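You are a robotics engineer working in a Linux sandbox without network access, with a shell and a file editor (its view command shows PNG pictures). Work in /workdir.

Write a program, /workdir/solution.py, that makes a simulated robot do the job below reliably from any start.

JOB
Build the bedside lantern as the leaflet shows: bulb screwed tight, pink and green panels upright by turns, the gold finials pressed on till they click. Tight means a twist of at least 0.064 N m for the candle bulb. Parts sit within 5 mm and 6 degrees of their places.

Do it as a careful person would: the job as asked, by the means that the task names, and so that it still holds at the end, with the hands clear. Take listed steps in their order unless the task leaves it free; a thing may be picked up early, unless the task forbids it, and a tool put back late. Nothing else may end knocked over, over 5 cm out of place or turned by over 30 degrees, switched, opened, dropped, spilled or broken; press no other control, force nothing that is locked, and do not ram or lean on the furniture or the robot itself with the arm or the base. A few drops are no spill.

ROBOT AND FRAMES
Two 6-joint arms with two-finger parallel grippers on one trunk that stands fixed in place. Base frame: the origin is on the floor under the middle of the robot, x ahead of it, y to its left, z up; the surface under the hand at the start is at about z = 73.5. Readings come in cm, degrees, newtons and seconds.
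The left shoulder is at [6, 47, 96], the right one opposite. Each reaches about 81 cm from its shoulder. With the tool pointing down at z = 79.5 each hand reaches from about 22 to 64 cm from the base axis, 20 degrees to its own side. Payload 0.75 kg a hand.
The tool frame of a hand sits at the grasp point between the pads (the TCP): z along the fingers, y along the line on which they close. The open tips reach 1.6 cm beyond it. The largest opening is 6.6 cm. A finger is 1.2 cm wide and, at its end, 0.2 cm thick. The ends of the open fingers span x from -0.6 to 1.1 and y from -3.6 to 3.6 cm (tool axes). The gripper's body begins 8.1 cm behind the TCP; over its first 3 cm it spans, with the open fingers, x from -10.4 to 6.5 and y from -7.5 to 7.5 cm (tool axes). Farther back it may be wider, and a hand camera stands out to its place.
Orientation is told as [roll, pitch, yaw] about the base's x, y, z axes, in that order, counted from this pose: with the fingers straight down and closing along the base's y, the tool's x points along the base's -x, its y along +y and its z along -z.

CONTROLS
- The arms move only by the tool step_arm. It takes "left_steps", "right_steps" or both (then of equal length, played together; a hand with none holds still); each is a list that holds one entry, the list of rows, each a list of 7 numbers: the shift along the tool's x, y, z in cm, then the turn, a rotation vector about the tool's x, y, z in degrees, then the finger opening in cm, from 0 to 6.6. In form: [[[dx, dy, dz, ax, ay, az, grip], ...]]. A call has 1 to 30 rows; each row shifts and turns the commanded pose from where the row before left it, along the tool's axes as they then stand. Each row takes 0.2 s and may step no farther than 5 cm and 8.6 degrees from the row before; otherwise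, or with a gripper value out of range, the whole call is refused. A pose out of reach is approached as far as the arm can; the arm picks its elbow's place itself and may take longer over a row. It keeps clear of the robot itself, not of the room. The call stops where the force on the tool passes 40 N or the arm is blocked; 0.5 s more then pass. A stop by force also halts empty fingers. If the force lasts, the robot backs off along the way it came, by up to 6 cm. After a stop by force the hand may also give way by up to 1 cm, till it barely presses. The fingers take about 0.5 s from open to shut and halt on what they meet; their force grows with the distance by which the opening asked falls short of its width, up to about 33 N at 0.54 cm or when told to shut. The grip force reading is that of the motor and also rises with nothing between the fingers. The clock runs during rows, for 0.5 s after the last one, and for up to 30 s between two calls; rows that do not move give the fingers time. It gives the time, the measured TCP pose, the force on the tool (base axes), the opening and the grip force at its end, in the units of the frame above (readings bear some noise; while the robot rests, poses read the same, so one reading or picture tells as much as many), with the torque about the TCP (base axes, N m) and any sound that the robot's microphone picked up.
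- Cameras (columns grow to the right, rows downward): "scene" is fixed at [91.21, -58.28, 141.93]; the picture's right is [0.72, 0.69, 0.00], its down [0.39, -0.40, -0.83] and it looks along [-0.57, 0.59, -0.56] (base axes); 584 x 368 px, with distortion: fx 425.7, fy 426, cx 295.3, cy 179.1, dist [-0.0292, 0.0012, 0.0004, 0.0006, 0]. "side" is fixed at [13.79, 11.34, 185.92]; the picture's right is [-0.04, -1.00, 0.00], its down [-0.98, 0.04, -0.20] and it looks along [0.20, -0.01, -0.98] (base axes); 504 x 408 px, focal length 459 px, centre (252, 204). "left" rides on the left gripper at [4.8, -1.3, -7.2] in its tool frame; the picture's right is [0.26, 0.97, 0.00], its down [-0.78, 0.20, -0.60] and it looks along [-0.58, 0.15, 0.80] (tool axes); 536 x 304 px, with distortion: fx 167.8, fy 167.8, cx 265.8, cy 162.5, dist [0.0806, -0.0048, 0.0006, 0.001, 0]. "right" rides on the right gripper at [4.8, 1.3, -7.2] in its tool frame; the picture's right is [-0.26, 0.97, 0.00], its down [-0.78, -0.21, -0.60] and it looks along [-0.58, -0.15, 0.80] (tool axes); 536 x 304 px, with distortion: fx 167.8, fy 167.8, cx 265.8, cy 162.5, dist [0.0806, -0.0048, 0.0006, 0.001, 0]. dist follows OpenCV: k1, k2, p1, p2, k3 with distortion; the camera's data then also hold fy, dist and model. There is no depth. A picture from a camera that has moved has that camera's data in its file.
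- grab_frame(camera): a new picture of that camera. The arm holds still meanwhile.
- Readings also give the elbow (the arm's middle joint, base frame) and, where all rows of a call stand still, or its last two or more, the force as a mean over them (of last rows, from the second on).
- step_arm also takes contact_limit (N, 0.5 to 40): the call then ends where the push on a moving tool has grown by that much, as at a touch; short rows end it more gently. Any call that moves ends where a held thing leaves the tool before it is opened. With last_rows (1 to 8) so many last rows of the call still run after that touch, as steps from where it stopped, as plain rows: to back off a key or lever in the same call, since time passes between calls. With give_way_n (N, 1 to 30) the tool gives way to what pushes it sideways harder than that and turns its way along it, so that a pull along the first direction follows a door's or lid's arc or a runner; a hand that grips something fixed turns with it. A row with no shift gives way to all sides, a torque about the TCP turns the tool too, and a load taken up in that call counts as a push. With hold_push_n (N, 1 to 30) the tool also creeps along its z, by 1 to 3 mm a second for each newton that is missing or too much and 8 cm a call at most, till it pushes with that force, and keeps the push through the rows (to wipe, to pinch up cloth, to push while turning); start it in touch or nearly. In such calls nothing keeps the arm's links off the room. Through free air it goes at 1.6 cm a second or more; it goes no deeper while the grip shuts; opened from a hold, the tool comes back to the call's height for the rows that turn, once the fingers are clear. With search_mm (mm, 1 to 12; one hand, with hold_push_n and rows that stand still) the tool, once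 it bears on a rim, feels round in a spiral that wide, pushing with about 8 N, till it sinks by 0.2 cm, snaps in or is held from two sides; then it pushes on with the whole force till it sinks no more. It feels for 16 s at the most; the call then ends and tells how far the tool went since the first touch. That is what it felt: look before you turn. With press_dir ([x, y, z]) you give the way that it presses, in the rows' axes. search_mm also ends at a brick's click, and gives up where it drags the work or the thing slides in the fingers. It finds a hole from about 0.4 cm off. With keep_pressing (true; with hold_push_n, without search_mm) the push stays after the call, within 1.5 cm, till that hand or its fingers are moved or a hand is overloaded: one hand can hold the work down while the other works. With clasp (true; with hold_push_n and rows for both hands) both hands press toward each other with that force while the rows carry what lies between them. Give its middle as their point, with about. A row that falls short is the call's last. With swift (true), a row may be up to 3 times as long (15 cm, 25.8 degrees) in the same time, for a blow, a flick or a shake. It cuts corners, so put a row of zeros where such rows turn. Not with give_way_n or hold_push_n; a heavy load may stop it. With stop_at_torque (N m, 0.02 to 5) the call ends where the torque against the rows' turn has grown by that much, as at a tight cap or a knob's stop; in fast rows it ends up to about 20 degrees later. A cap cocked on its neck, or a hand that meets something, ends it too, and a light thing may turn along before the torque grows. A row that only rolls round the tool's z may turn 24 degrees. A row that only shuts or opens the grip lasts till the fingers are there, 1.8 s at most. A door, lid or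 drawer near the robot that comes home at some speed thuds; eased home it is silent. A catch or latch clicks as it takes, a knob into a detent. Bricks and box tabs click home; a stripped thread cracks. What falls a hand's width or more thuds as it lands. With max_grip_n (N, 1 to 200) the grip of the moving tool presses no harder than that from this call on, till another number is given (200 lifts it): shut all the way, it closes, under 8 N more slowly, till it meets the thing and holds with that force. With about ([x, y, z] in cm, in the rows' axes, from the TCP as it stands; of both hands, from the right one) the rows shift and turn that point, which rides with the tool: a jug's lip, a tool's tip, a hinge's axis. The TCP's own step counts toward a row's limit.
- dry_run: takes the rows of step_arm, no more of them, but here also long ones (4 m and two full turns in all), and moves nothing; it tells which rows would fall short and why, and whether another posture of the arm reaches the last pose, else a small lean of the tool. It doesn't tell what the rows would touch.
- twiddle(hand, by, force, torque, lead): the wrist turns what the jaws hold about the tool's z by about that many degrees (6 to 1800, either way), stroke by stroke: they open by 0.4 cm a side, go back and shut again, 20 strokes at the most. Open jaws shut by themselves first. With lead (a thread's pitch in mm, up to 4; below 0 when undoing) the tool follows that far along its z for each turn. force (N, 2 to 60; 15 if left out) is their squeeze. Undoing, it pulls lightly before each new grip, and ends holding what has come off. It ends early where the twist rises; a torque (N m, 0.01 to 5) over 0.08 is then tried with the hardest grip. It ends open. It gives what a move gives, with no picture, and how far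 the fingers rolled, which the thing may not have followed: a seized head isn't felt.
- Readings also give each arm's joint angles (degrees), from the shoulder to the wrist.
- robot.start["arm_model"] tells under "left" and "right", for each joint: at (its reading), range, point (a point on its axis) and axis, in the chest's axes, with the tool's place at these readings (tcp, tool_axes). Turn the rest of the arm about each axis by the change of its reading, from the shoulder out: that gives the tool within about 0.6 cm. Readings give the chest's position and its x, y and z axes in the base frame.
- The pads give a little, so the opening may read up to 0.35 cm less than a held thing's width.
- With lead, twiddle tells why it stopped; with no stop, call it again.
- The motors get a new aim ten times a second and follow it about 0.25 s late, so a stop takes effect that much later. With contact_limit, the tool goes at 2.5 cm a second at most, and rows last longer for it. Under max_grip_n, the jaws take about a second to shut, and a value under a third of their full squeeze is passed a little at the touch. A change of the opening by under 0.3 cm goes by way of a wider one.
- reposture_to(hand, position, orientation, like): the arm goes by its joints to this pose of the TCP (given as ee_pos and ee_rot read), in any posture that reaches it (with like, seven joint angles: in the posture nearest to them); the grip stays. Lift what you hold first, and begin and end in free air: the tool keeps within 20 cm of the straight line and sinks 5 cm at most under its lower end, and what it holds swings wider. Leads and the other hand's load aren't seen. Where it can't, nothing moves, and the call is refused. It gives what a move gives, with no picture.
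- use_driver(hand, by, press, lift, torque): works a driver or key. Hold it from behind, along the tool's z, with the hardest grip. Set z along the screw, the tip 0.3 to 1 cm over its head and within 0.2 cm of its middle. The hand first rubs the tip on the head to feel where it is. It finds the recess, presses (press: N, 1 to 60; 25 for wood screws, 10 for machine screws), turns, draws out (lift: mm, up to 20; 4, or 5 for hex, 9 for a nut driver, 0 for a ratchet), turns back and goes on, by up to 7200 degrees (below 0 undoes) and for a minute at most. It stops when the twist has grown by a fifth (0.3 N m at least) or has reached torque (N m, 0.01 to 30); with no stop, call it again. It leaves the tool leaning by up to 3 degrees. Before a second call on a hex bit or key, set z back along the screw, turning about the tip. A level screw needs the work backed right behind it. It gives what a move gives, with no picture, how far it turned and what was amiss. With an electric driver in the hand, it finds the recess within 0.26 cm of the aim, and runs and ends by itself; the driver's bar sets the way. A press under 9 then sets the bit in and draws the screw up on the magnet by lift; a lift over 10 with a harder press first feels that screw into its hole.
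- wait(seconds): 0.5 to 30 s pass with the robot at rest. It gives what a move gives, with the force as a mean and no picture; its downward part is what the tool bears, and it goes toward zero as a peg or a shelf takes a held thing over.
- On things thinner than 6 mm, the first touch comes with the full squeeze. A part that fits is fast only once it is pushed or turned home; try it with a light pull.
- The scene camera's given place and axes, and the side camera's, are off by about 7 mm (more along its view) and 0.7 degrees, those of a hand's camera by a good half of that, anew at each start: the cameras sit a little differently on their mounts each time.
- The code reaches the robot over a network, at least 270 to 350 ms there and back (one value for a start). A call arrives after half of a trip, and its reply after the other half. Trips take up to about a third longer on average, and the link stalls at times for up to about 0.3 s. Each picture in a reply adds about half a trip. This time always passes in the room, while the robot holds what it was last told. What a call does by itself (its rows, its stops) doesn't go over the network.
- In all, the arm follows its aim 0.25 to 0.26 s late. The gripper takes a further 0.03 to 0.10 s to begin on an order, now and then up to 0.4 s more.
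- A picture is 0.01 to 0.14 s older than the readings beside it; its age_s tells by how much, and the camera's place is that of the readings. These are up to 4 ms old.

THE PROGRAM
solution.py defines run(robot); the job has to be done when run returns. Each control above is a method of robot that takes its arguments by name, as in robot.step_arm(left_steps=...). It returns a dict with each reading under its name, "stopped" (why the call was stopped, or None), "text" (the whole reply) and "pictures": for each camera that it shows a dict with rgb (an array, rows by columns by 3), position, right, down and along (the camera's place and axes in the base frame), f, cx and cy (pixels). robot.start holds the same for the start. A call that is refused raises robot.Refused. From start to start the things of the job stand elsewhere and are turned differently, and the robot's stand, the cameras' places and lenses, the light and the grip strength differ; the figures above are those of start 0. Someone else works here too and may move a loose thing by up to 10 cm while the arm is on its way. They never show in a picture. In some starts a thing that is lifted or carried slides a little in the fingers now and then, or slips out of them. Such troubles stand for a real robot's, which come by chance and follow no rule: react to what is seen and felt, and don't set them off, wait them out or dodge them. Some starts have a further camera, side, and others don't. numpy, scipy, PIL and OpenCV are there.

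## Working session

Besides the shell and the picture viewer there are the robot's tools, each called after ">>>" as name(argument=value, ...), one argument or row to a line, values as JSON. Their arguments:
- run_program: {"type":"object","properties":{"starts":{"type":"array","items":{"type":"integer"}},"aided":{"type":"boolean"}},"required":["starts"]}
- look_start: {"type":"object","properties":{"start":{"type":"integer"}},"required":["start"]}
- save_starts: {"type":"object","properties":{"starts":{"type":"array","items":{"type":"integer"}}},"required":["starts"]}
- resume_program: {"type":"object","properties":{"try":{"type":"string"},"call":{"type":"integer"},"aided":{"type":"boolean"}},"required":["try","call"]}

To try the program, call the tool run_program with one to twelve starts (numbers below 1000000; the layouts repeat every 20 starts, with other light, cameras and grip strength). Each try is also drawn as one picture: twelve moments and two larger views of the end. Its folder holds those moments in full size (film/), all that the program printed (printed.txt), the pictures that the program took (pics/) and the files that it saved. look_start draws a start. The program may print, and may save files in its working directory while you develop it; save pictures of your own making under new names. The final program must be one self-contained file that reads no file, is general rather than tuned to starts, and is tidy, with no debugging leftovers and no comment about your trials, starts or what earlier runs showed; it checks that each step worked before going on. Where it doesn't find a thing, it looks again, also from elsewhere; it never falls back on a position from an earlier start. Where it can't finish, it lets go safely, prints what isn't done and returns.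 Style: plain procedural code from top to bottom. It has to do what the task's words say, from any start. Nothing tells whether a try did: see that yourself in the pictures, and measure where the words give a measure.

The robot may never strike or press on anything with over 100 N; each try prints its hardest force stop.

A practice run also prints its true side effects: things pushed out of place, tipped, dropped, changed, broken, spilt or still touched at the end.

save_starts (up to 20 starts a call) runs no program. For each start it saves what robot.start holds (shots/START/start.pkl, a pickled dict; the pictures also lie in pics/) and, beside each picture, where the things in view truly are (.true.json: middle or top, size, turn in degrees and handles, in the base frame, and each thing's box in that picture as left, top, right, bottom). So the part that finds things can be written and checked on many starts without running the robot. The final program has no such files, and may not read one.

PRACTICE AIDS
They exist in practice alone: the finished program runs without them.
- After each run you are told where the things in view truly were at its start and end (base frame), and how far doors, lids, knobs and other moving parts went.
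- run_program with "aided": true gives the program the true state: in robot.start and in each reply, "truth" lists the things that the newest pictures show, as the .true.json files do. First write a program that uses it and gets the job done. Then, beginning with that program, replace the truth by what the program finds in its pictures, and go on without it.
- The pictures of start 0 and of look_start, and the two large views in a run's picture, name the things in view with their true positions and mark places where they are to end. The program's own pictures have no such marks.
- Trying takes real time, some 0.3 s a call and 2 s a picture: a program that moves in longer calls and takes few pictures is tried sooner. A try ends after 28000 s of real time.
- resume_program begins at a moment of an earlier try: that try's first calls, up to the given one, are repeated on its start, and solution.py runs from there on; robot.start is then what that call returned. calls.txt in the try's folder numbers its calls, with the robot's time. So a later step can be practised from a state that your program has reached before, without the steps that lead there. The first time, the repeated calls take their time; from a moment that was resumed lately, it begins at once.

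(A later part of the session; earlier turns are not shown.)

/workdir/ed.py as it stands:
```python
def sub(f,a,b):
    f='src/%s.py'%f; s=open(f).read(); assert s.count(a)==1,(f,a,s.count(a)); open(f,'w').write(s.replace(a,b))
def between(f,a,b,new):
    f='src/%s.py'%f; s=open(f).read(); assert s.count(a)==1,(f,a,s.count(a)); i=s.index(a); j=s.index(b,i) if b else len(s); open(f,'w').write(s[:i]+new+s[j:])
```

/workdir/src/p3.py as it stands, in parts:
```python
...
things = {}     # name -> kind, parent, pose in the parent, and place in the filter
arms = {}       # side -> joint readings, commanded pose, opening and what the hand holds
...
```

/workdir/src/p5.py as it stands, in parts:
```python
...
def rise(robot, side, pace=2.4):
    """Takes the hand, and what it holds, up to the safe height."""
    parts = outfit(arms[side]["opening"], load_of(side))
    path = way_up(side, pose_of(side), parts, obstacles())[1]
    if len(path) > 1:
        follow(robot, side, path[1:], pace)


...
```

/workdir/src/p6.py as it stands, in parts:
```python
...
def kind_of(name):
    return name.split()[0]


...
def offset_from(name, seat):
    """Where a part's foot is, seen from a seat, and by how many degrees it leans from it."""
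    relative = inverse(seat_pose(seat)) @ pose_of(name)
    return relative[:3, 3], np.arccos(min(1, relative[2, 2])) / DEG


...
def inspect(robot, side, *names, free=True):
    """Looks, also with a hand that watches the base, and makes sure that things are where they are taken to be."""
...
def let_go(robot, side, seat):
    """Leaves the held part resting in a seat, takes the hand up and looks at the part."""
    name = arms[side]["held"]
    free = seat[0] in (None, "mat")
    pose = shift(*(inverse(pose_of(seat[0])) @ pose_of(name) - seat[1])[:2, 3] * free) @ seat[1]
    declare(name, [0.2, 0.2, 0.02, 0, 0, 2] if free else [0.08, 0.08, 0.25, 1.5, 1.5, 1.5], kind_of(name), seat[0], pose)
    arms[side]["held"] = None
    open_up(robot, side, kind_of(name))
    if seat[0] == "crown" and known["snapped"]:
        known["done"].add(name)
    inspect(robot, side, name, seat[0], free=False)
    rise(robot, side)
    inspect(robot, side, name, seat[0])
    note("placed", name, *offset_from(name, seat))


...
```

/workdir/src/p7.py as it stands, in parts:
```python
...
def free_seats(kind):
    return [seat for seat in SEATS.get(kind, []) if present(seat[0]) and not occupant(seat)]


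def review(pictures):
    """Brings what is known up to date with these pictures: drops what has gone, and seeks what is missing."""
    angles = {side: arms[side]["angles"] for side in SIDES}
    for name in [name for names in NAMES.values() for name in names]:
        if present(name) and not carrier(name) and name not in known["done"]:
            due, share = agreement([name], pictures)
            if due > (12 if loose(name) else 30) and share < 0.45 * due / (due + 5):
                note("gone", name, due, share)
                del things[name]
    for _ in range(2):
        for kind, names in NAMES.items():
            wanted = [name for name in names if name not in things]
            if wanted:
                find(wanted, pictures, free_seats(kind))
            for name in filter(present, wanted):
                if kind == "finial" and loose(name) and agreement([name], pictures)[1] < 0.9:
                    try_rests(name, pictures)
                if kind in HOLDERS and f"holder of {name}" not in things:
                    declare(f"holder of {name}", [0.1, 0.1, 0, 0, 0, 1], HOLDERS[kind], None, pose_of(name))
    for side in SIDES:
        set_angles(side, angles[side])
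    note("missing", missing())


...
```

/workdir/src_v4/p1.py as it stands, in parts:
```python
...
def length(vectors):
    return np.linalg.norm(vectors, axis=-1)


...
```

```bash
cd /workdir && python - <<'P'
from ed import *
sub('p7','''            del things[name]
        elif not name and arms[side]["grip"] == 0:''','''            del things[name]
        elif name and kind_of(name) == "finial":
            for seat in free_seats("finial"):
                if arms[side]["held"] and length(offset_from(name, seat)[0]) < 0.5:
                    let_go(robot, side, seat)
        elif not name and arms[side]["grip"] == 0:''')
sub('p6','''    inspect(robot, side, name, seat[0], free=False)
    rise(robot, side)''','''    inspect(robot, side, name, seat[0], free=False)
    rise(robot, side)''')
P
sed -n '/^def fill/,/^def put_back/p;/^def draw_back/,/^def recover/p' src/p7.py; timeout 300 python fake.py 5 | cut -c1-250; rm -rf src_v5; cp -r src src_v5; ./mk.sh -
```

```text
def fill(robot, kind, seats):
    """Fills these seats, one after the other, with parts of a kind, and then looks whether all sit well."""
    if all(sits(kind, seat) for seat in seats):
        return
    for k, seat in enumerate(seats):
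        for tries in itertools.count():
            if sits(kind, seat):
                break
            checkpoint()
            names = [name for name in filter(present, NAMES[kind])
                     if name not in map(occupant, seats[:k]) and name not in known["done"]]
            if not names or tries > 4:
                raise Trouble(f"no {kind} could be put in its place")
            side = next((side for side in SIDES if arms[side]["held"]), None)
            if side:
                place(robot, side, known["goal"])
            elif kind == "finial" and occupant(seat):
                press_again(robot, *next_move([occupant(seat)], seat, []))
            else:
                relays = free_spots(2, 6, 5) if kind == "finial" else [other for other in free_seats(kind) if other is not seat]
                side, name, grasp, known["goal"] = next_move([occupant(seat)] if occupant(seat) else names, seat, relays)
                pick(robot, side, name, grasp)
                place(robot, side, known["goal"])
    if kind != "bulb":
        look_round(robot, seat_pose(SEATS["bulb"][0])[:3, 3])
    note("sits", [(occupant(seat), *offset_from(occupant(seat), seat)) for seat in seats if occupant(seat)])
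    if not all(sits(kind, seat) for seat in seats):
        raise Trouble(f"a {kind} doesn't sit as it should")


def put_back(robot):
def draw_back(robot):
    """Takes the hands up, clear of everything, and forgets what has slipped out of them."""
    for side in SIDES:
        name = arms[side]["held"]
        if name and not holding(side, kind_of(name)):
            arms[side]["held"] = None
            del things[name]
        elif name and kind_of(name) == "finial":
            for seat in free_seats("finial"):
                if arms[side]["held"] and length(offset_from(name, seat)[0]) < 0.5:
                    let_go(robot, side, seat)
        elif not name and arms[side]["grip"] == 0:
            set_grip(robot, side, min(6.6, arms[side]["opening"] + 1.6))
        rise(robot, side)


def recover(robot, count):
5 base [37.5  0. ] [57, 57]
[]
    Rbu15/0.1 Lpo30/0.5 Lpo20/0.6 Lpo10/0.1 Lpo10/0.1 Lpo0/0.1 Lpo0/0.1 LpiR0/4.1 Rpi0/1.3 Lpi0/0.7 Lpi0/0.8 Lgr20/1.3 Lgr20/1.2 Lgr0/0.9 Rcr15/0.4 Rfi48/1.9 Rfi48/2.0 Rfi48/2.3 Rfi15/2.6 Rfi0/0.8 Rfi0/0.9 | 1226 s 432 calls cpu 24
```

```bash
cd /workdir && ls && wc -l src/*.py solution.py && cat mk.sh
```

```text
D.pkl
ba.py
cpk.py
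dev.py
e1.py
e2.py
ed.py
ex2.py
ex3.py
fake.py
fg.py
fg2.py
fr.py
g1.pkl
g1.py
geo.py
head0.py
jid.pkl
jid.py
jid2.py
jid3.py
jid4.py
jid5.pkl
jid5.py
jid6.py
jid7.py
jp.pkl
jt.py
kin.py
mk.sh
mod.py
nt.sh
o1.txt
o2.txt
op.py
ov.py
ov2.py
par.pkl
pics
pw.py
rec.py
runs
sf.py
sf1.py
sf2.py
shots
solution.py
src
src_v1
src_v2
src_v3
src_v4
src_v5
start0
sv.py
t.py
t1.pkl
t1.py
t10.py
t11.py
t12.py
t13.py
t14.py
t15.py
t16.py
t17.py
t18.py
t19.py
t2.py
t20.py
t21.py
t22.py
t23.py
t3.py
t4.py
t5.py
t6.py
t7.py
t8.py
t9.py
util.py
v
zc.py
zf.py
   110 src/p1.py
   101 src/p2.py
   294 src/p3.py
   213 src/p4.py
   291 src/p5.py
   358 src/p6.py
   315 src/p7.py
  1742 solution.py
  3424 total
#!/bin/bash
# dev build: ./mk.sh [exp.py|-] [run start call]   (with run/start/call: embeds that checkpoint for resume_program)
cd /workdir; X=$1; [ "$X" = "-" ] && X=; cat src/p[0-9].py $X rec.py > solution.py
[ -n "$2" ] && python - >> solution.py <<P
import pickle,base64,glob
cp=pickle.load(open(glob.glob('runs/%03d_start$3*'%int('$2'))[0]+'/cp.pkl','rb'))
print('RESUME = (%d, %r)'%($4,base64.b64encode(cp[$4])))
P
python -c "import ast;ast.parse(open('solution.py').read())"
```

>>> run_program(
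  starts=[40,43,47,48,50,52,58,51,45,42,44,46],
)

```text
start 40: the program ran to its end; ended at 1653 s after 909 calls; force stops 0; side effects: none; picture: runs/014_start40/film.png
truly, at the start (base frame, cm): lantern base middle [39.0, 9.4, 77.1], turned -89.0 degrees; lantern post middle [46.7, 24.5, 82.4], turned -89.0 degrees; plum blossom panel middle [46.0, 36.7, 81.2], turned -89.0 degrees; lantern post middle [43.6, 29.5, 82.4], turned -89.0 degrees; bamboo panel middle [38.0, 36.6, 81.2], turned -89.0 degrees; lantern post middle [39.9, 24.4, 82.4], turned -89.0 degrees; plum blossom panel middle [30.0, 36.4, 81.2], turned -89.0 degrees; lantern post middle [36.8, 29.3, 82.4], turned -89.0 degrees; bamboo panel middle [45.8, 45.2, 81.2], turned -89.0 degrees; lantern post middle [33.1, 24.3, 82.4], turned -89.0 degrees; plum blossom panel middle [37.8, 45.0, 81.2], turned -89.0 degrees; lantern post middle [30.0, 29.2, 82.4], turned -89.0 degrees; bamboo panel middle [29.8, 44.9, 81.2], turned -89.0 degrees; lantern crown middle [40.0, -14.7, 76.4], turned 7.0 degrees; gold finial middle [31.7, -26.3, 75.6], turned -89.0 degrees; gold finial middle [37.2, -26.2, 75.6], turned -89.0 degrees
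truly, at the end (base frame, cm): lantern base middle [39.0, 9.4, 77.1], turned -89.0 degrees; lantern post middle [46.1, 5.6, 84.4], turned -103.0 degrees; plum blossom panel middle [32.1, 9.3, 83.2], turned -89.0 degrees; lantern post middle [45.9, 13.6, 84.4], turned -112.0 degrees; bamboo panel middle [46.0, 9.6, 83.2], turned -89.0 degrees; lantern post middle [32.0, 13.2, 84.4], turned -103.0 degrees; plum blossom panel middle [42.6, 3.4, 83.2], turned -149.0 degrees; lantern post middle [32.2, 5.2, 84.4], turned -132.0 degrees; bamboo panel middle [35.8, 3.3, 83.2], turned -29.0 degrees; lantern post middle [39.2, 1.4, 84.4], turned -95.0 degrees; plum blossom panel middle [42.3, 15.5, 83.2], turned -28.0 degrees; lantern post middle [38.9, 17.4, 84.4], turned -103.0 degrees; bamboo panel middle [35.4, 15.3, 83.2], turned 31.0 degrees; lantern crown middle [39.0, 9.4, 92.2], turned 32.0 degrees; gold finial middle [38.9, 17.4, 92.6], turned 84.0 degrees; gold finial middle [45.9, 13.6, 92.6], turned 57.0 degrees
Trouble: the finial 5 doesn't lie as it seemed.
Trouble: no finial could be put in its place.
Trouble: no finial could be put in its place.
Trouble: no finial could be put in its place.
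f
    if _T[0] - _T0[0] > CAP or time.process_time() > 600: raise RuntimeError("dev cap")
                                                          ^^^^^^^^^^^^^^^^^^^^^^^^^^^^^
RuntimeError: dev cap

start 43: the program ran to its end; ended at 1455 s after 814 calls; force stops 0; side effects: none; picture: runs/014_start43/film.png
truly, at the start (base frame, cm): lantern base middle [37.5, 0.0, 77.1], turned -90.0 degrees; lantern post middle [45.5, 15.0, 82.4], turned -90.0 degrees; plum blossom panel middle [45.0, 27.2, 81.2], turned -90.0 degrees; lantern post middle [42.5, 20.0, 82.4], turned -90.0 degrees; bamboo panel middle [37.0, 27.2, 81.2], turned -90.0 degrees; lantern post middle [38.7, 15.0, 82.4], turned -90.0 degrees; plum blossom panel middle [29.0, 27.2, 81.2], turned -90.0 degrees; lantern post middle [35.7, 20.0, 82.4], turned -90.0 degrees; bamboo panel middle [45.0, 35.7, 81.2], turned -90.0 degrees; lantern post middle [31.9, 15.0, 82.4], turned -90.0 degrees; plum blossom panel middle [37.0, 35.7, 81.2], turned -90.0 degrees; lantern post middle [28.9, 20.0, 82.4], turned -90.0 degrees; bamboo panel middle [29.0, 35.7, 81.2], turned -90.0 degrees; lantern crown middle [36.5, -22.5, 76.4], turned -90.0 degrees; gold finial middle [29.5, -35.5, 75.6], turned -90.0 degrees; gold finial middle [35.0, -35.5, 75.6], turned -90.0 degrees
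truly, at the end (base frame, cm): lantern base middle [37.1, -0.7, 77.1], turned -90.0 degrees; lantern post middle [44.0, -4.6, 84.4], turned -80.0 degrees; plum blossom panel middle [30.2, -0.8, 83.2], turned -90.0 degrees; lantern post middle [44.0, 3.4, 84.4], turned -100.0 degrees; bamboo panel middle [33.7, -6.8, 83.2], turned -30.0 degrees; lantern post middle [30.1, 3.2, 84.4], turned -122.0 degrees; plum blossom panel middle [40.6, -6.6, 83.2], turned -150.0 degrees; lantern post middle [30.2, -4.7, 84.4], turned -123.0 degrees; bamboo panel middle [44.0, -0.7, 83.2], turned -89.0 degrees; lantern post middle [37.1, -8.7, 84.4], turned -101.0 degrees; plum blossom panel middle [40.6, 5.3, 83.2], turned -30.0 degrees; lantern post middle [37.1, 7.3, 84.4], turned -80.0 degrees; bamboo panel middle [33.6, 5.3, 83.2], turned 30.0 degrees; lantern crown middle [37.1, -0.7, 92.2], turned -30.0 degrees; gold finial middle [30.1, 3.2, 92.6], turned -62.0 degrees; gold finial middle [44.0, -4.6, 92.6], turned -146.0 degrees
Trouble: the finial 6 doesn't lie as it seemed.
Trouble: the finial 6 doesn't lie as it seemed.
The lantern is built.

start 47: the program ran to its end; ended at 1309 s after 744 calls; force stops 0; side effects: none; picture: runs/014_start47/film.png
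truly, at the start (base frame, cm): lantern base middle [37.9, -0.7, 77.1], turned -91.0 degrees; lantern post middle [46.0, 14.2, 82.4], turned -91.0 degrees; plum blossom panel middle [45.7, 26.4, 81.2], turned -91.0 degrees; lantern post middle [43.1, 19.2, 82.4], turned -91.0 degrees; bamboo panel middle [37.7, 26.5, 81.2], turned -91.0 degrees; lantern post middle [39.2, 14.3, 82.4], turned -91.0 degrees; plum blossom panel middle [29.7, 26.6, 81.2], turned -91.0 degrees; lantern post middle [36.3, 19.3, 82.4], turned -91.0 degrees; bamboo panel middle [45.7, 34.9, 81.2], turned -91.0 degrees; lantern post middle [32.4, 14.3, 82.4], turned -91.0 degrees; plum blossom panel middle [37.7, 35.0, 81.2], turned -91.0 degrees; lantern post middle [29.5, 19.4, 82.4], turned -91.0 degrees; bamboo panel middle [29.7, 35.1, 81.2], turned -91.0 degrees; lantern crown middle [36.6, -23.2, 76.4], turned -91.0 degrees; gold finial middle [29.5, -36.1, 75.6], turned -91.0 degrees; gold finial middle [35.0, -36.2, 75.6], turned -91.0 degrees
truly, at the end (base frame, cm): lantern base middle [37.4, -1.6, 77.1], turned -91.0 degrees; lantern post middle [44.3, -5.7, 84.4], turned -107.0 degrees; plum blossom panel middle [30.5, -1.5, 83.2], turned -91.0 degrees; lantern post middle [44.5, 2.3, 84.4], turned -98.0 degrees; bamboo panel middle [44.4, -1.7, 83.2], turned -91.0 degrees; lantern post middle [30.6, 2.6, 84.4], turned -101.0 degrees; plum blossom panel middle [40.8, -7.6, 83.2], turned -151.0 degrees; lantern post middle [30.4, -5.4, 84.4], turned -126.0 degrees; bamboo panel middle [33.8, -7.5, 83.2], turned -31.0 degrees; lantern post middle [37.2, -9.6, 84.4], turned -101.0 degrees; plum blossom panel middle [41.1, 4.3, 83.2], turned -31.0 degrees; lantern post middle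 [37.6, 6.4, 84.4], turned -86.0 degrees; bamboo panel middle [34.1, 4.5, 83.2], turned 29.0 degrees; lantern crown middle [37.5, -1.6, 92.2], turned -31.0 degrees; gold finial middle [30.4, -5.4, 92.6], turned -9.0 degrees; gold finial middle [44.3, -5.7, 92.6], turned -122.0 degrees
The lantern is built.

start 48: the program ran to its end; ended at 1449 s after 842 calls; force stops 0; side effects: none; picture: runs/014_start48/film.png
truly, at the start (base frame, cm): lantern base middle [48.9, -4.9, 77.1], turned -4.0 degrees; lantern post middle [52.0, 10.6, 82.4], turned -90.0 degrees; plum blossom panel middle [51.5, 22.8, 81.2], turned -90.0 degrees; lantern post middle [49.0, 15.6, 82.4], turned -90.0 degrees; bamboo panel middle [43.5, 22.8, 81.2], turned -90.0 degrees; lantern post middle [45.2, 10.6, 82.4], turned -90.0 degrees; plum blossom panel middle [35.5, 22.8, 81.2], turned -90.0 degrees; lantern post middle [42.2, 15.6, 82.4], turned -90.0 degrees; bamboo panel middle [51.5, 31.3, 81.2], turned -90.0 degrees; lantern post middle [38.4, 10.6, 82.4], turned -90.0 degrees; plum blossom panel middle [43.5, 31.3, 81.2], turned -90.0 degrees; lantern post middle [35.4, 15.6, 82.4], turned -90.0 degrees; bamboo panel middle [35.5, 31.3, 81.2], turned -90.0 degrees; lantern crown middle [42.9, -26.9, 76.4], turned -90.0 degrees; gold finial middle [35.9, -39.9, 75.6], turned -90.0 degrees; gold finial middle [45.1, -42.3, 75.6], turned 148.0 degrees
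truly, at the end (base frame, cm): lantern base middle [43.7, -3.7, 77.1], turned -2.0 degrees; lantern post middle [51.7, -4.1, 84.4], turned -74.0 degrees; plum blossom panel middle [37.6, -6.9, 83.2], turned -63.0 degrees; lantern post middle [39.4, -10.5, 84.4], turned -121.0 degrees; bamboo panel middle [43.5, -10.6, 83.2], turned 177.0 degrees; lantern post middle [35.8, -3.3, 84.4], turned -106.0 degrees; plum blossom panel middle [49.6, -7.5, 83.2], turned -122.0 degrees; lantern post middle [48.0, 3.1, 84.4], turned -94.0 degrees; bamboo panel middle [49.9, -0.5, 83.2], turned -62.0 degrees; lantern post middle [47.4, -10.8, 84.4], turned -115.0 degrees; plum blossom panel middle [44.0, 3.2, 83.2], turned -2.0 degrees; lantern post middle [40.0, 3.4, 84.4], turned -92.0 degrees; bamboo panel middle [37.9, 0.1, 83.2], turned -122.0 degrees; lantern crown middle [43.7, -3.7, 92.2], turned -62.0 degrees; gold finial middle [47.4, -10.8, 92.6], turned -36.0 degrees; gold finial middle [48.0, 3.1, 92.6], turned 76.0 degrees
Trouble: the finial 3 doesn't lie as it seemed.
Trouble: the finial 3 doesn't lie as it seemed.
Trouble: the finial 3 doesn't lie as it seemed.
Trouble: the finial 3 doesn't lie as it seemed.
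Trouble: the finial 3 doesn't lie as it seemed.
Trouble: the finial 3 doesn't lie as it seemed.
Trouble: the finial 3 doesn't lie as it seemed.
Trouble: the finial 3 doesn't lie as it seemed.
Not done: finial.

start 50: the program ran to its end; ended at 1232 s after 731 calls; force stops 0; side effects: none; picture: runs/014_start50/film.png
truly, at the start (base frame, cm): lantern base middle [37.5, 10.0, 77.1], turned -90.0 degrees; lantern post middle [45.5, 25.0, 82.4], turned -90.0 degrees; plum blossom panel middle [45.0, 37.2, 81.2], turned -90.0 degrees; lantern post middle [42.5, 30.0, 82.4], turned -90.0 degrees; bamboo panel middle [37.0, 37.2, 81.2], turned -90.0 degrees; lantern post middle [38.7, 25.0, 82.4], turned -90.0 degrees; plum blossom panel middle [29.0, 37.2, 81.2], turned -90.0 degrees; lantern post middle [35.7, 30.0, 82.4], turned -90.0 degrees; bamboo panel middle [45.0, 45.7, 81.2], turned -90.0 degrees; lantern post middle [31.9, 25.0, 82.4], turned -90.0 degrees; plum blossom panel middle [37.0, 45.7, 81.2], turned -90.0 degrees; lantern post middle [28.9, 30.0, 82.4], turned -90.0 degrees; bamboo panel middle [29.0, 45.7, 81.2], turned -90.0 degrees; lantern crown middle [36.5, -12.5, 76.4], turned -90.0 degrees; gold finial middle [29.5, -25.5, 75.6], turned -90.0 degrees; gold finial middle [38.9, -27.1, 75.6], turned -40.0 degrees
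truly, at the end (base frame, cm): lantern base middle [37.0, 10.7, 77.1], turned -90.0 degrees; lantern post middle [43.9, 14.7, 84.4], turned -104.0 degrees; plum blossom panel middle [40.4, 4.7, 83.2], turned 30.0 degrees; lantern post middle [37.0, 2.7, 84.4], turned -118.0 degrees; bamboo panel middle [43.9, 10.7, 83.2], turned -90.0 degrees; lantern post middle [36.9, 18.6, 84.4], turned -102.0 degrees; plum blossom panel middle [40.5, 16.7, 83.2], turned -30.0 degrees; lantern post middle [43.9, 6.7, 84.4], turned -110.0 degrees; bamboo panel middle [33.6, 4.6, 83.2], turned -30.0 degrees; lantern post middle [30.1, 6.6, 84.4], turned -97.0 degrees; plum blossom panel middle [30.1, 10.6, 83.2], turned -90.0 degrees; lantern post middle [30.0, 14.6, 84.4], turned -105.0 degrees; bamboo panel middle [33.5, 16.6, 83.2], turned 30.0 degrees; lantern crown middle [37.0, 10.7, 92.2], turned -90.0 degrees; gold finial middle [30.0, 14.6, 92.6], turned 136.0 degrees; gold finial middle [36.9, 18.6, 92.6], turned 134.0 degrees
Trouble: the finial 6 doesn't lie as it seemed.
The lantern is built.

start 52: the program ran to its end; ended at 1403 s after 796 calls; force stops 0; side effects: none; picture: runs/014_start52/film.png
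truly, at the start (base frame, cm): lantern base middle [38.0, 5.3, 77.1], turned -90.0 degrees; lantern post middle [46.1, 20.3, 82.4], turned -90.0 degrees; plum blossom panel middle [45.7, 32.5, 81.2], turned -90.0 degrees; lantern post middle [43.1, 25.3, 82.4], turned -90.0 degrees; bamboo panel middle [37.7, 32.5, 81.2], turned -90.0 degrees; lantern post middle [39.3, 20.3, 82.4], turned -90.0 degrees; plum blossom panel middle [29.7, 32.6, 81.2], turned -90.0 degrees; lantern post middle [36.3, 25.3, 82.4], turned -90.0 degrees; bamboo panel middle [45.7, 41.0, 81.2], turned -90.0 degrees; lantern post middle [32.5, 20.3, 82.4], turned -90.0 degrees; plum blossom panel middle [37.7, 41.0, 81.2], turned -90.0 degrees; lantern post middle [29.5, 25.4, 82.4], turned -90.0 degrees; bamboo panel middle [29.7, 41.1, 81.2], turned -90.0 degrees; lantern crown middle [45.1, -18.6, 76.4], turned 5.0 degrees; gold finial middle [30.3, -26.5, 75.6], turned -49.0 degrees; gold finial middle [33.0, -30.7, 75.6], turned -5.0 degrees
truly, at the end (base frame, cm): lantern base middle [37.6, 5.9, 77.1], turned -90.0 degrees; lantern post middle [37.5, 13.9, 84.4], turned -102.0 degrees; plum blossom panel middle [30.6, 5.9, 83.2], turned -90.0 degrees; lantern post middle [37.6, -2.1, 84.4], turned -117.0 degrees; bamboo panel middle [44.5, 6.0, 83.2], turned -90.0 degrees; lantern post middle [30.6, 9.9, 84.4], turned -102.0 degrees; plum blossom panel middle [41.1, -0.1, 83.2], turned -150.0 degrees; lantern post middle [30.7, 1.9, 84.4], turned -131.0 degrees; bamboo panel middle [34.1, -0.1, 83.2], turned -30.0 degrees; lantern post middle [44.6, 1.9, 84.4], turned -105.0 degrees; plum blossom panel middle [41.1, 11.9, 83.2], turned -30.0 degrees; lantern post middle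 [44.5, 9.9, 84.4], turned -100.0 degrees; bamboo panel middle [34.0, 11.8, 83.2], turned 30.0 degrees; lantern crown middle [37.6, 5.9, 92.2], turned -90.0 degrees; gold finial middle [44.6, 2.0, 92.6], turned 85.0 degrees; gold finial middle [30.6, 9.9, 92.6], turned 144.0 degrees
Trouble: the finial 1 isn't where it was.
Trouble: the finial 6 doesn't lie as it seemed.
Trouble: the finial 6 doesn't lie as it seemed.
Trouble: the finial 6 doesn't lie as it seemed.
Trouble: the right arm was stopped: out of reach.
Trouble: the right arm was stopped: out of reach.
Trouble: the right arm was stopped: out of reach.
Trouble: the right arm was stopped: out of reach.
Not done: finial.

start 58: the program ran to its end; ended at 1396 s after 846 calls; force stops 0; side effects: none; picture: runs/014_start58/film.png
truly, at the start (base frame, cm): lantern base middle [39.6, -0.1, 77.1], turned 84.0 degrees; lantern post middle [45.5, 15.0, 82.4], turned -90.0 degrees; plum blossom panel middle [45.0, 27.2, 81.2], turned -90.0 degrees; lantern post middle [42.5, 20.0, 82.4], turned -90.0 degrees; bamboo panel middle [37.0, 27.2, 81.2], turned -90.0 degrees; lantern post middle [38.7, 15.0, 82.4], turned -90.0 degrees; plum blossom panel middle [29.0, 27.2, 81.2], turned -90.0 degrees; lantern post middle [35.7, 20.0, 82.4], turned -90.0 degrees; bamboo panel middle [45.0, 35.7, 81.2], turned -90.0 degrees; lantern post middle [31.9, 15.0, 82.4], turned -90.0 degrees; plum blossom panel middle [37.0, 35.7, 81.2], turned -90.0 degrees; lantern post middle [28.9, 20.0, 82.4], turned -90.0 degrees; bamboo panel middle [29.0, 35.7, 81.2], turned -90.0 degrees; lantern crown middle [36.5, -22.5, 76.4], turned -90.0 degrees; gold finial middle [29.5, -35.5, 75.6], turned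 -90.0 degrees; gold finial middle [35.0, -35.5, 75.6], turned -90.0 degrees
truly, at the end (base frame, cm): lantern base middle [39.0, -0.9, 77.1], turned 85.0 degrees; lantern post middle [45.5, -5.5, 84.4], turned -84.0 degrees; plum blossom panel middle [32.1, -0.3, 83.2], turned -95.0 degrees; lantern post middle [38.3, -8.9, 84.4], turned -86.0 degrees; bamboo panel middle [45.9, -1.5, 83.2], turned -94.0 degrees; lantern post middle [39.6, 7.0, 84.4], turned -106.0 degrees; plum blossom panel middle [41.9, -7.2, 83.2], turned -155.0 degrees; lantern post middle [31.7, -4.3, 84.4], turned -107.0 degrees; bamboo panel middle [35.0, -6.6, 83.2], turned -35.0 degrees; lantern post middle [46.2, 2.4, 84.4], turned -88.0 degrees; plum blossom panel middle [42.9, 4.8, 83.2], turned -35.0 degrees; lantern post middle [32.4, 3.6, 84.4], turned -105.0 degrees; bamboo panel middle [36.0, 5.3, 83.2], turned 25.0 degrees; lantern crown middle [39.0, -0.9, 92.2], turned -35.0 degrees; gold finial middle [38.3, -9.0, 92.6], turned -69.0 degrees; gold finial middle [39.6, 7.0, 92.6], turned 64.0 degrees
Trouble: the pink 3 isn't where it was.
Trouble: the pink 3 isn't where it was.
Trouble: the right arm was stopped: out of reach.
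Trouble: the right arm was stopped: out of reach.
Trouble: the right arm was stopped: out of reach.
Trouble: the right arm was stopped: out of reach.
Trouble: the right arm was stopped: out of reach.
Trouble: the right arm was stopped: out of reach.
Not done: finial.

start 51: the program ran to its end; ended at 1312 s after 747 calls; force stops 0; side effects: none; picture: runs/014_start51/film.png
truly, at the start (base frame, cm): lantern base middle [32.5, 0.0, 77.1], turned -90.0 degrees; lantern post middle [40.5, 15.0, 82.4], turned -90.0 degrees; plum blossom panel middle [40.0, 27.2, 81.2], turned -90.0 degrees; lantern post middle [37.5, 20.0, 82.4], turned -90.0 degrees; bamboo panel middle [32.0, 27.2, 81.2], turned -90.0 degrees; lantern post middle [33.7, 15.0, 82.4], turned -90.0 degrees; plum blossom panel middle [24.0, 27.2, 81.2], turned -90.0 degrees; lantern post middle [30.7, 20.0, 82.4], turned -90.0 degrees; bamboo panel middle [40.0, 35.7, 81.2], turned -90.0 degrees; lantern post middle [26.9, 15.0, 82.4], turned -90.0 degrees; plum blossom panel middle [32.0, 35.7, 81.2], turned -90.0 degrees; lantern post middle [23.9, 20.0, 82.4], turned -90.0 degrees; bamboo panel middle [24.0, 35.7, 81.2], turned -90.0 degrees; lantern crown middle [31.5, -22.5, 76.4], turned -90.0 degrees; gold finial middle [24.5, -35.5, 75.6], turned -90.0 degrees; gold finial middle [27.9, -37.7, 75.6], turned -68.0 degrees
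truly, at the end (base frame, cm): lantern base middle [32.1, -0.7, 77.1], turned -89.0 degrees; lantern post middle [25.1, 3.3, 84.4], turned -126.0 degrees; plum blossom panel middle [35.6, -6.6, 83.2], turned -150.0 degrees; lantern post middle [39.1, -4.6, 84.4], turned -105.0 degrees; bamboo panel middle [28.9, -6.4, 83.2], turned -29.0 degrees; lantern post middle [39.0, 3.4, 84.4], turned -87.0 degrees; plum blossom panel middle [25.2, -0.7, 83.2], turned -90.0 degrees; lantern post middle [25.2, -4.8, 84.4], turned -109.0 degrees; bamboo panel middle [39.1, -0.6, 83.2], turned -89.0 degrees; lantern post middle [32.3, -8.7, 84.5], turned -101.0 degrees; plum blossom panel middle [35.5, 5.4, 83.2], turned -29.0 degrees; lantern post middle [32.0, 7.4, 84.4], turned -79.0 degrees; bamboo panel middle [28.6, 5.3, 83.2], turned -149.0 degrees; lantern crown middle [32.2, -0.7, 92.2], turned -29.0 degrees; gold finial middle [39.1, -4.6, 92.6], turned -59.0 degrees; gold finial middle [39.0, 3.4, 92.6], turned -178.0 degrees
Trouble: the finial 5 isn't where it was.
Trouble: the finial 6 doesn't lie as it seemed.
Not done: pink.

start 45: the program ran to its end; ended at 1653 s after 937 calls; force stops 0; side effects: none; picture: runs/014_start45/film.png
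truly, at the start (base frame, cm): lantern base middle [37.5, 0.0, 77.1], turned -90.0 degrees; lantern post middle [45.5, 15.0, 82.4], turned -90.0 degrees; plum blossom panel middle [45.0, 27.2, 81.2], turned -90.0 degrees; lantern post middle [42.5, 20.0, 82.4], turned -90.0 degrees; bamboo panel middle [37.0, 27.2, 81.2], turned -90.0 degrees; lantern post middle [38.7, 15.0, 82.4], turned -90.0 degrees; plum blossom panel middle [29.0, 27.2, 81.2], turned -90.0 degrees; lantern post middle [35.7, 20.0, 82.4], turned -90.0 degrees; bamboo panel middle [45.0, 35.7, 81.2], turned -90.0 degrees; lantern post middle [31.9, 15.0, 82.4], turned -90.0 degrees; plum blossom panel middle [37.0, 35.7, 81.2], turned -90.0 degrees; lantern post middle [28.9, 20.0, 82.4], turned -90.0 degrees; bamboo panel middle [29.0, 35.7, 81.2], turned -90.0 degrees; lantern crown middle [44.1, -22.7, 76.4], turned -91.0 degrees; gold finial middle [29.5, -35.5, 75.6], turned -90.0 degrees; gold finial middle [42.6, -34.5, 75.6], turned -172.0 degrees
truly, at the end (base frame, cm): lantern base middle [36.3, -1.6, 77.1], turned -87.0 degrees; lantern post middle [36.7, -9.5, 84.4], turned -97.0 degrees; plum blossom panel middle [39.4, 4.6, 83.2], turned -26.0 degrees; lantern post middle [43.4, -5.2, 84.4], turned -122.0 degrees; bamboo panel middle [43.2, -1.1, 83.2], turned -87.0 degrees; lantern post middle [29.2, 2.0, 84.4], turned -111.0 degrees; plum blossom panel middle [29.4, -2.0, 83.2], turned -87.0 degrees; lantern post middle [43.0, 2.8, 84.4], turned -103.0 degrees; bamboo panel middle [33.1, -7.7, 83.2], turned -27.0 degrees; lantern post middle [29.6, -5.9, 84.4], turned -98.0 degrees; plum blossom panel middle [40.1, -7.4, 83.2], turned -147.0 degrees; lantern post middle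 [35.9, 6.4, 84.4], turned -103.0 degrees; bamboo panel middle [32.6, 4.3, 83.2], turned -147.0 degrees; lantern crown middle [36.3, -1.5, 92.2], turned -87.0 degrees; gold finial middle [29.2, 2.0, 92.6], turned -60.0 degrees; gold finial middle [43.0, 2.8, 92.6], turned 112.0 degrees
Trouble: the right arm was stopped: out of reach.
Trouble: the right arm was stopped: out of reach.
Trouble: the right arm was stopped: out of reach.
Trouble: the right arm was stopped: out of reach.
The lantern is built.

start 42: the program ran to its end; ended at 1652 s after 889 calls; force stops 0; side effects: none; picture: runs/014_start42/film.png
truly, at the start (base frame, cm): lantern base middle [37.5, 5.0, 77.1], turned -90.0 degrees; lantern post middle [45.5, 20.0, 82.4], turned -90.0 degrees; plum blossom panel middle [45.0, 32.2, 81.2], turned -90.0 degrees; lantern post middle [42.5, 25.0, 82.4], turned -90.0 degrees; bamboo panel middle [37.0, 32.2, 81.2], turned -90.0 degrees; lantern post middle [38.7, 20.0, 82.4], turned -90.0 degrees; plum blossom panel middle [29.0, 32.2, 81.2], turned -90.0 degrees; lantern post middle [35.7, 25.0, 82.4], turned -90.0 degrees; bamboo panel middle [45.0, 40.7, 81.2], turned -90.0 degrees; lantern post middle [31.9, 20.0, 82.4], turned -90.0 degrees; plum blossom panel middle [37.0, 40.7, 81.2], turned -90.0 degrees; lantern post middle [28.9, 25.0, 82.4], turned -90.0 degrees; bamboo panel middle [29.0, 40.7, 81.2], turned -90.0 degrees; lantern crown middle [36.5, -17.5, 76.4], turned -90.0 degrees; gold finial middle [31.2, -29.5, 75.6], turned -52.0 degrees; gold finial middle [35.0, -30.5, 75.6], turned -90.0 degrees
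truly, at the end (base frame, cm): lantern base middle [37.2, 5.2, 77.1], turned -89.0 degrees; lantern post middle [30.4, 1.1, 84.4], turned -125.0 degrees; plum blossom panel middle [30.3, 5.2, 83.2], turned -89.0 degrees; lantern post middle [37.2, 13.2, 84.4], turned -119.0 degrees; bamboo panel middle [44.2, 5.2, 83.2], turned -89.0 degrees; lantern post middle [30.3, 9.1, 84.4], turned -103.0 degrees; plum blossom panel middle [40.8, -0.7, 83.2], turned -149.0 degrees; lantern post middle [37.4, -2.8, 84.4], turned -108.0 degrees; bamboo panel middle [33.9, -0.9, 83.2], turned -29.0 degrees; lantern post middle [44.2, 1.3, 84.4], turned -105.0 degrees; plum blossom panel middle [40.7, 11.2, 83.2], turned -29.0 degrees; lantern post middle [44.1, 9.3, 84.4], turned -102.0 degrees; bamboo panel middle [33.8, 11.2, 83.2], turned 31.0 degrees; lantern crown middle [36.5, -17.5, 76.4], turned -90.0 degrees; gold finial middle [31.2, -29.5, 75.6], turned -52.0 degrees; gold finial middle [35.0, -30.5, 75.6], turned -90.0 degrees
Trouble: the green 1 doesn't go into its place.
Trouble: the green 1 doesn't go into its place.
Trouble: the green 1 doesn't go into its place.
f
    if _T[0] - _T0[0] > CAP or time.process_time() > 600: raise RuntimeError("dev cap")
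                                                          ^^^^^^^^^^^^^^^^^^^^^^^^^^^^^
RuntimeError: dev cap

start 44: the program ran to its end; ended at 1405 s after 802 calls; force stops 0; side effects: none; picture: runs/014_start44/film.png
truly, at the start (base frame, cm): lantern base middle [37.5, 0.0, 77.1], turned -90.0 degrees; lantern post middle [45.5, 15.0, 82.4], turned -90.0 degrees; plum blossom panel middle [45.0, 27.2, 81.2], turned -90.0 degrees; lantern post middle [42.5, 20.0, 82.4], turned -90.0 degrees; bamboo panel middle [37.0, 27.2, 81.2], turned -90.0 degrees; lantern post middle [38.7, 15.0, 82.4], turned -90.0 degrees; plum blossom panel middle [29.0, 27.2, 81.2], turned -90.0 degrees; lantern post middle [35.7, 20.0, 82.4], turned -90.0 degrees; bamboo panel middle [45.0, 35.7, 81.2], turned -90.0 degrees; lantern post middle [31.9, 15.0, 82.4], turned -90.0 degrees; plum blossom panel middle [37.0, 35.7, 81.2], turned -90.0 degrees; lantern post middle [28.9, 20.0, 82.4], turned -90.0 degrees; bamboo panel middle [29.0, 35.7, 81.2], turned -90.0 degrees; lantern crown middle [36.5, -22.5, 76.4], turned -90.0 degrees; gold finial middle [29.5, -35.5, 75.6], turned -90.0 degrees; gold finial middle [35.0, -35.5, 75.6], turned -90.0 degrees
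truly, at the end (base frame, cm): lantern base middle [37.2, -0.4, 77.1], turned -90.0 degrees; lantern post middle [44.2, -4.4, 84.4], turned -101.0 degrees; plum blossom panel middle [30.3, -0.4, 83.2], turned -90.0 degrees; lantern post middle [44.2, 3.6, 84.4], turned -106.0 degrees; bamboo panel middle [44.2, -0.4, 83.2], turned -90.0 degrees; lantern post middle [30.3, 3.6, 84.4], turned -116.0 degrees; plum blossom panel middle [40.7, -6.4, 83.2], turned -150.0 degrees; lantern post middle [30.3, -4.4, 84.4], turned -122.0 degrees; bamboo panel middle [33.8, -6.4, 83.2], turned -30.0 degrees; lantern post middle [37.3, -8.4, 84.4], turned -97.0 degrees; plum blossom panel middle [40.7, 5.6, 83.2], turned -30.0 degrees; lantern post middle [37.2, 7.6, 84.4], turned -85.0 degrees; bamboo panel middle [33.8, 5.6, 83.2], turned 30.0 degrees; lantern crown middle [37.2, -0.4, 92.2], turned -30.0 degrees; gold finial middle [30.2, 3.5, 92.6], turned -56.0 degrees; gold finial middle [44.2, 3.6, 92.6], turned 99.0 degrees
Trouble: the finial 3 doesn't lie as it seemed.
Trouble: the finial 3 doesn't lie as it seemed.
Trouble: the finial 3 doesn't lie as it seemed.
Trouble: the finial 3 doesn't lie as it seemed.
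Trouble: the finial 3 doesn't lie as it seemed.
Trouble: the finial 3 doesn't lie as it seemed.
Trouble: the finial 3 doesn't lie as it seemed.
Trouble: the finial 3 doesn't lie as it seemed.
Not done: finial.

start 46: the program ran to its end; ended at 1447 s after 825 calls; force stops 0; side effects: none; picture: runs/014_start46/film.png
truly, at the start (base frame, cm): lantern base middle [39.2, 0.8, 77.1], turned -90.0 degrees; lantern post middle [47.3, 15.8, 82.4], turned -90.0 degrees; plum blossom panel middle [46.8, 28.0, 81.2], turned -90.0 degrees; lantern post middle [44.3, 20.8, 82.4], turned -90.0 degrees; bamboo panel middle [38.8, 28.0, 81.2], turned -90.0 degrees; lantern post middle [40.5, 15.8, 82.4], turned -90.0 degrees; plum blossom panel middle [30.8, 28.0, 81.2], turned -90.0 degrees; lantern post middle [37.5, 20.8, 82.4], turned -90.0 degrees; bamboo panel middle [46.8, 36.5, 81.2], turned -90.0 degrees; lantern post middle [33.7, 15.8, 82.4], turned -90.0 degrees; plum blossom panel middle [38.8, 36.5, 81.2], turned -90.0 degrees; lantern post middle [30.7, 20.8, 82.4], turned -90.0 degrees; bamboo panel middle [30.8, 36.5, 81.2], turned -90.0 degrees; lantern crown middle [38.1, -21.7, 76.4], turned -90.0 degrees; gold finial middle [31.8, -37.4, 75.6], turned 21.0 degrees; gold finial middle [40.2, -35.6, 75.6], turned 149.0 degrees
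truly, at the end (base frame, cm): lantern base middle [39.2, 0.7, 77.1], turned -90.0 degrees; lantern post middle [46.2, -3.3, 84.4], turned -101.0 degrees; plum blossom panel middle [32.3, 0.7, 83.2], turned -90.0 degrees; lantern post middle [46.2, 4.7, 84.4], turned -97.0 degrees; bamboo panel middle [46.1, 0.7, 83.2], turned -90.0 degrees; lantern post middle [32.3, -3.3, 84.4], turned -119.0 degrees; plum blossom panel middle [42.7, -5.2, 83.2], turned -150.0 degrees; lantern post middle [39.2, 8.8, 84.4], turned -95.0 degrees; bamboo panel middle [35.9, -5.0, 83.2], turned -30.0 degrees; lantern post middle [39.2, -7.3, 84.4], turned -102.0 degrees; plum blossom panel middle [42.7, 6.7, 83.2], turned -30.0 degrees; lantern post middle [32.3, 4.7, 84.4], turned -102.0 degrees; bamboo panel middle [35.7, 6.7, 83.2], turned 30.0 degrees; lantern crown middle [39.2, 0.7, 92.2], turned -30.0 degrees; gold finial middle [32.3, 4.7, 92.6], turned 124.0 degrees; gold finial middle [46.2, 4.7, 92.6], turned -15.0 degrees
Trouble: the finial 4 doesn't lie as it seemed.
Trouble: the finial 6 doesn't lie as it seemed.
Trouble: the finial 4 doesn't lie as it seemed.
Trouble: the finial 4 doesn't lie as it seemed.
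Trouble: the finial 4 doesn't lie as it seemed.
Trouble: the finial 4 doesn't lie as it seemed.
Trouble: the finial 4 doesn't lie as it seemed.
Trouble: the finial 4 doesn't lie as it seemed.
Not done: finial.
```

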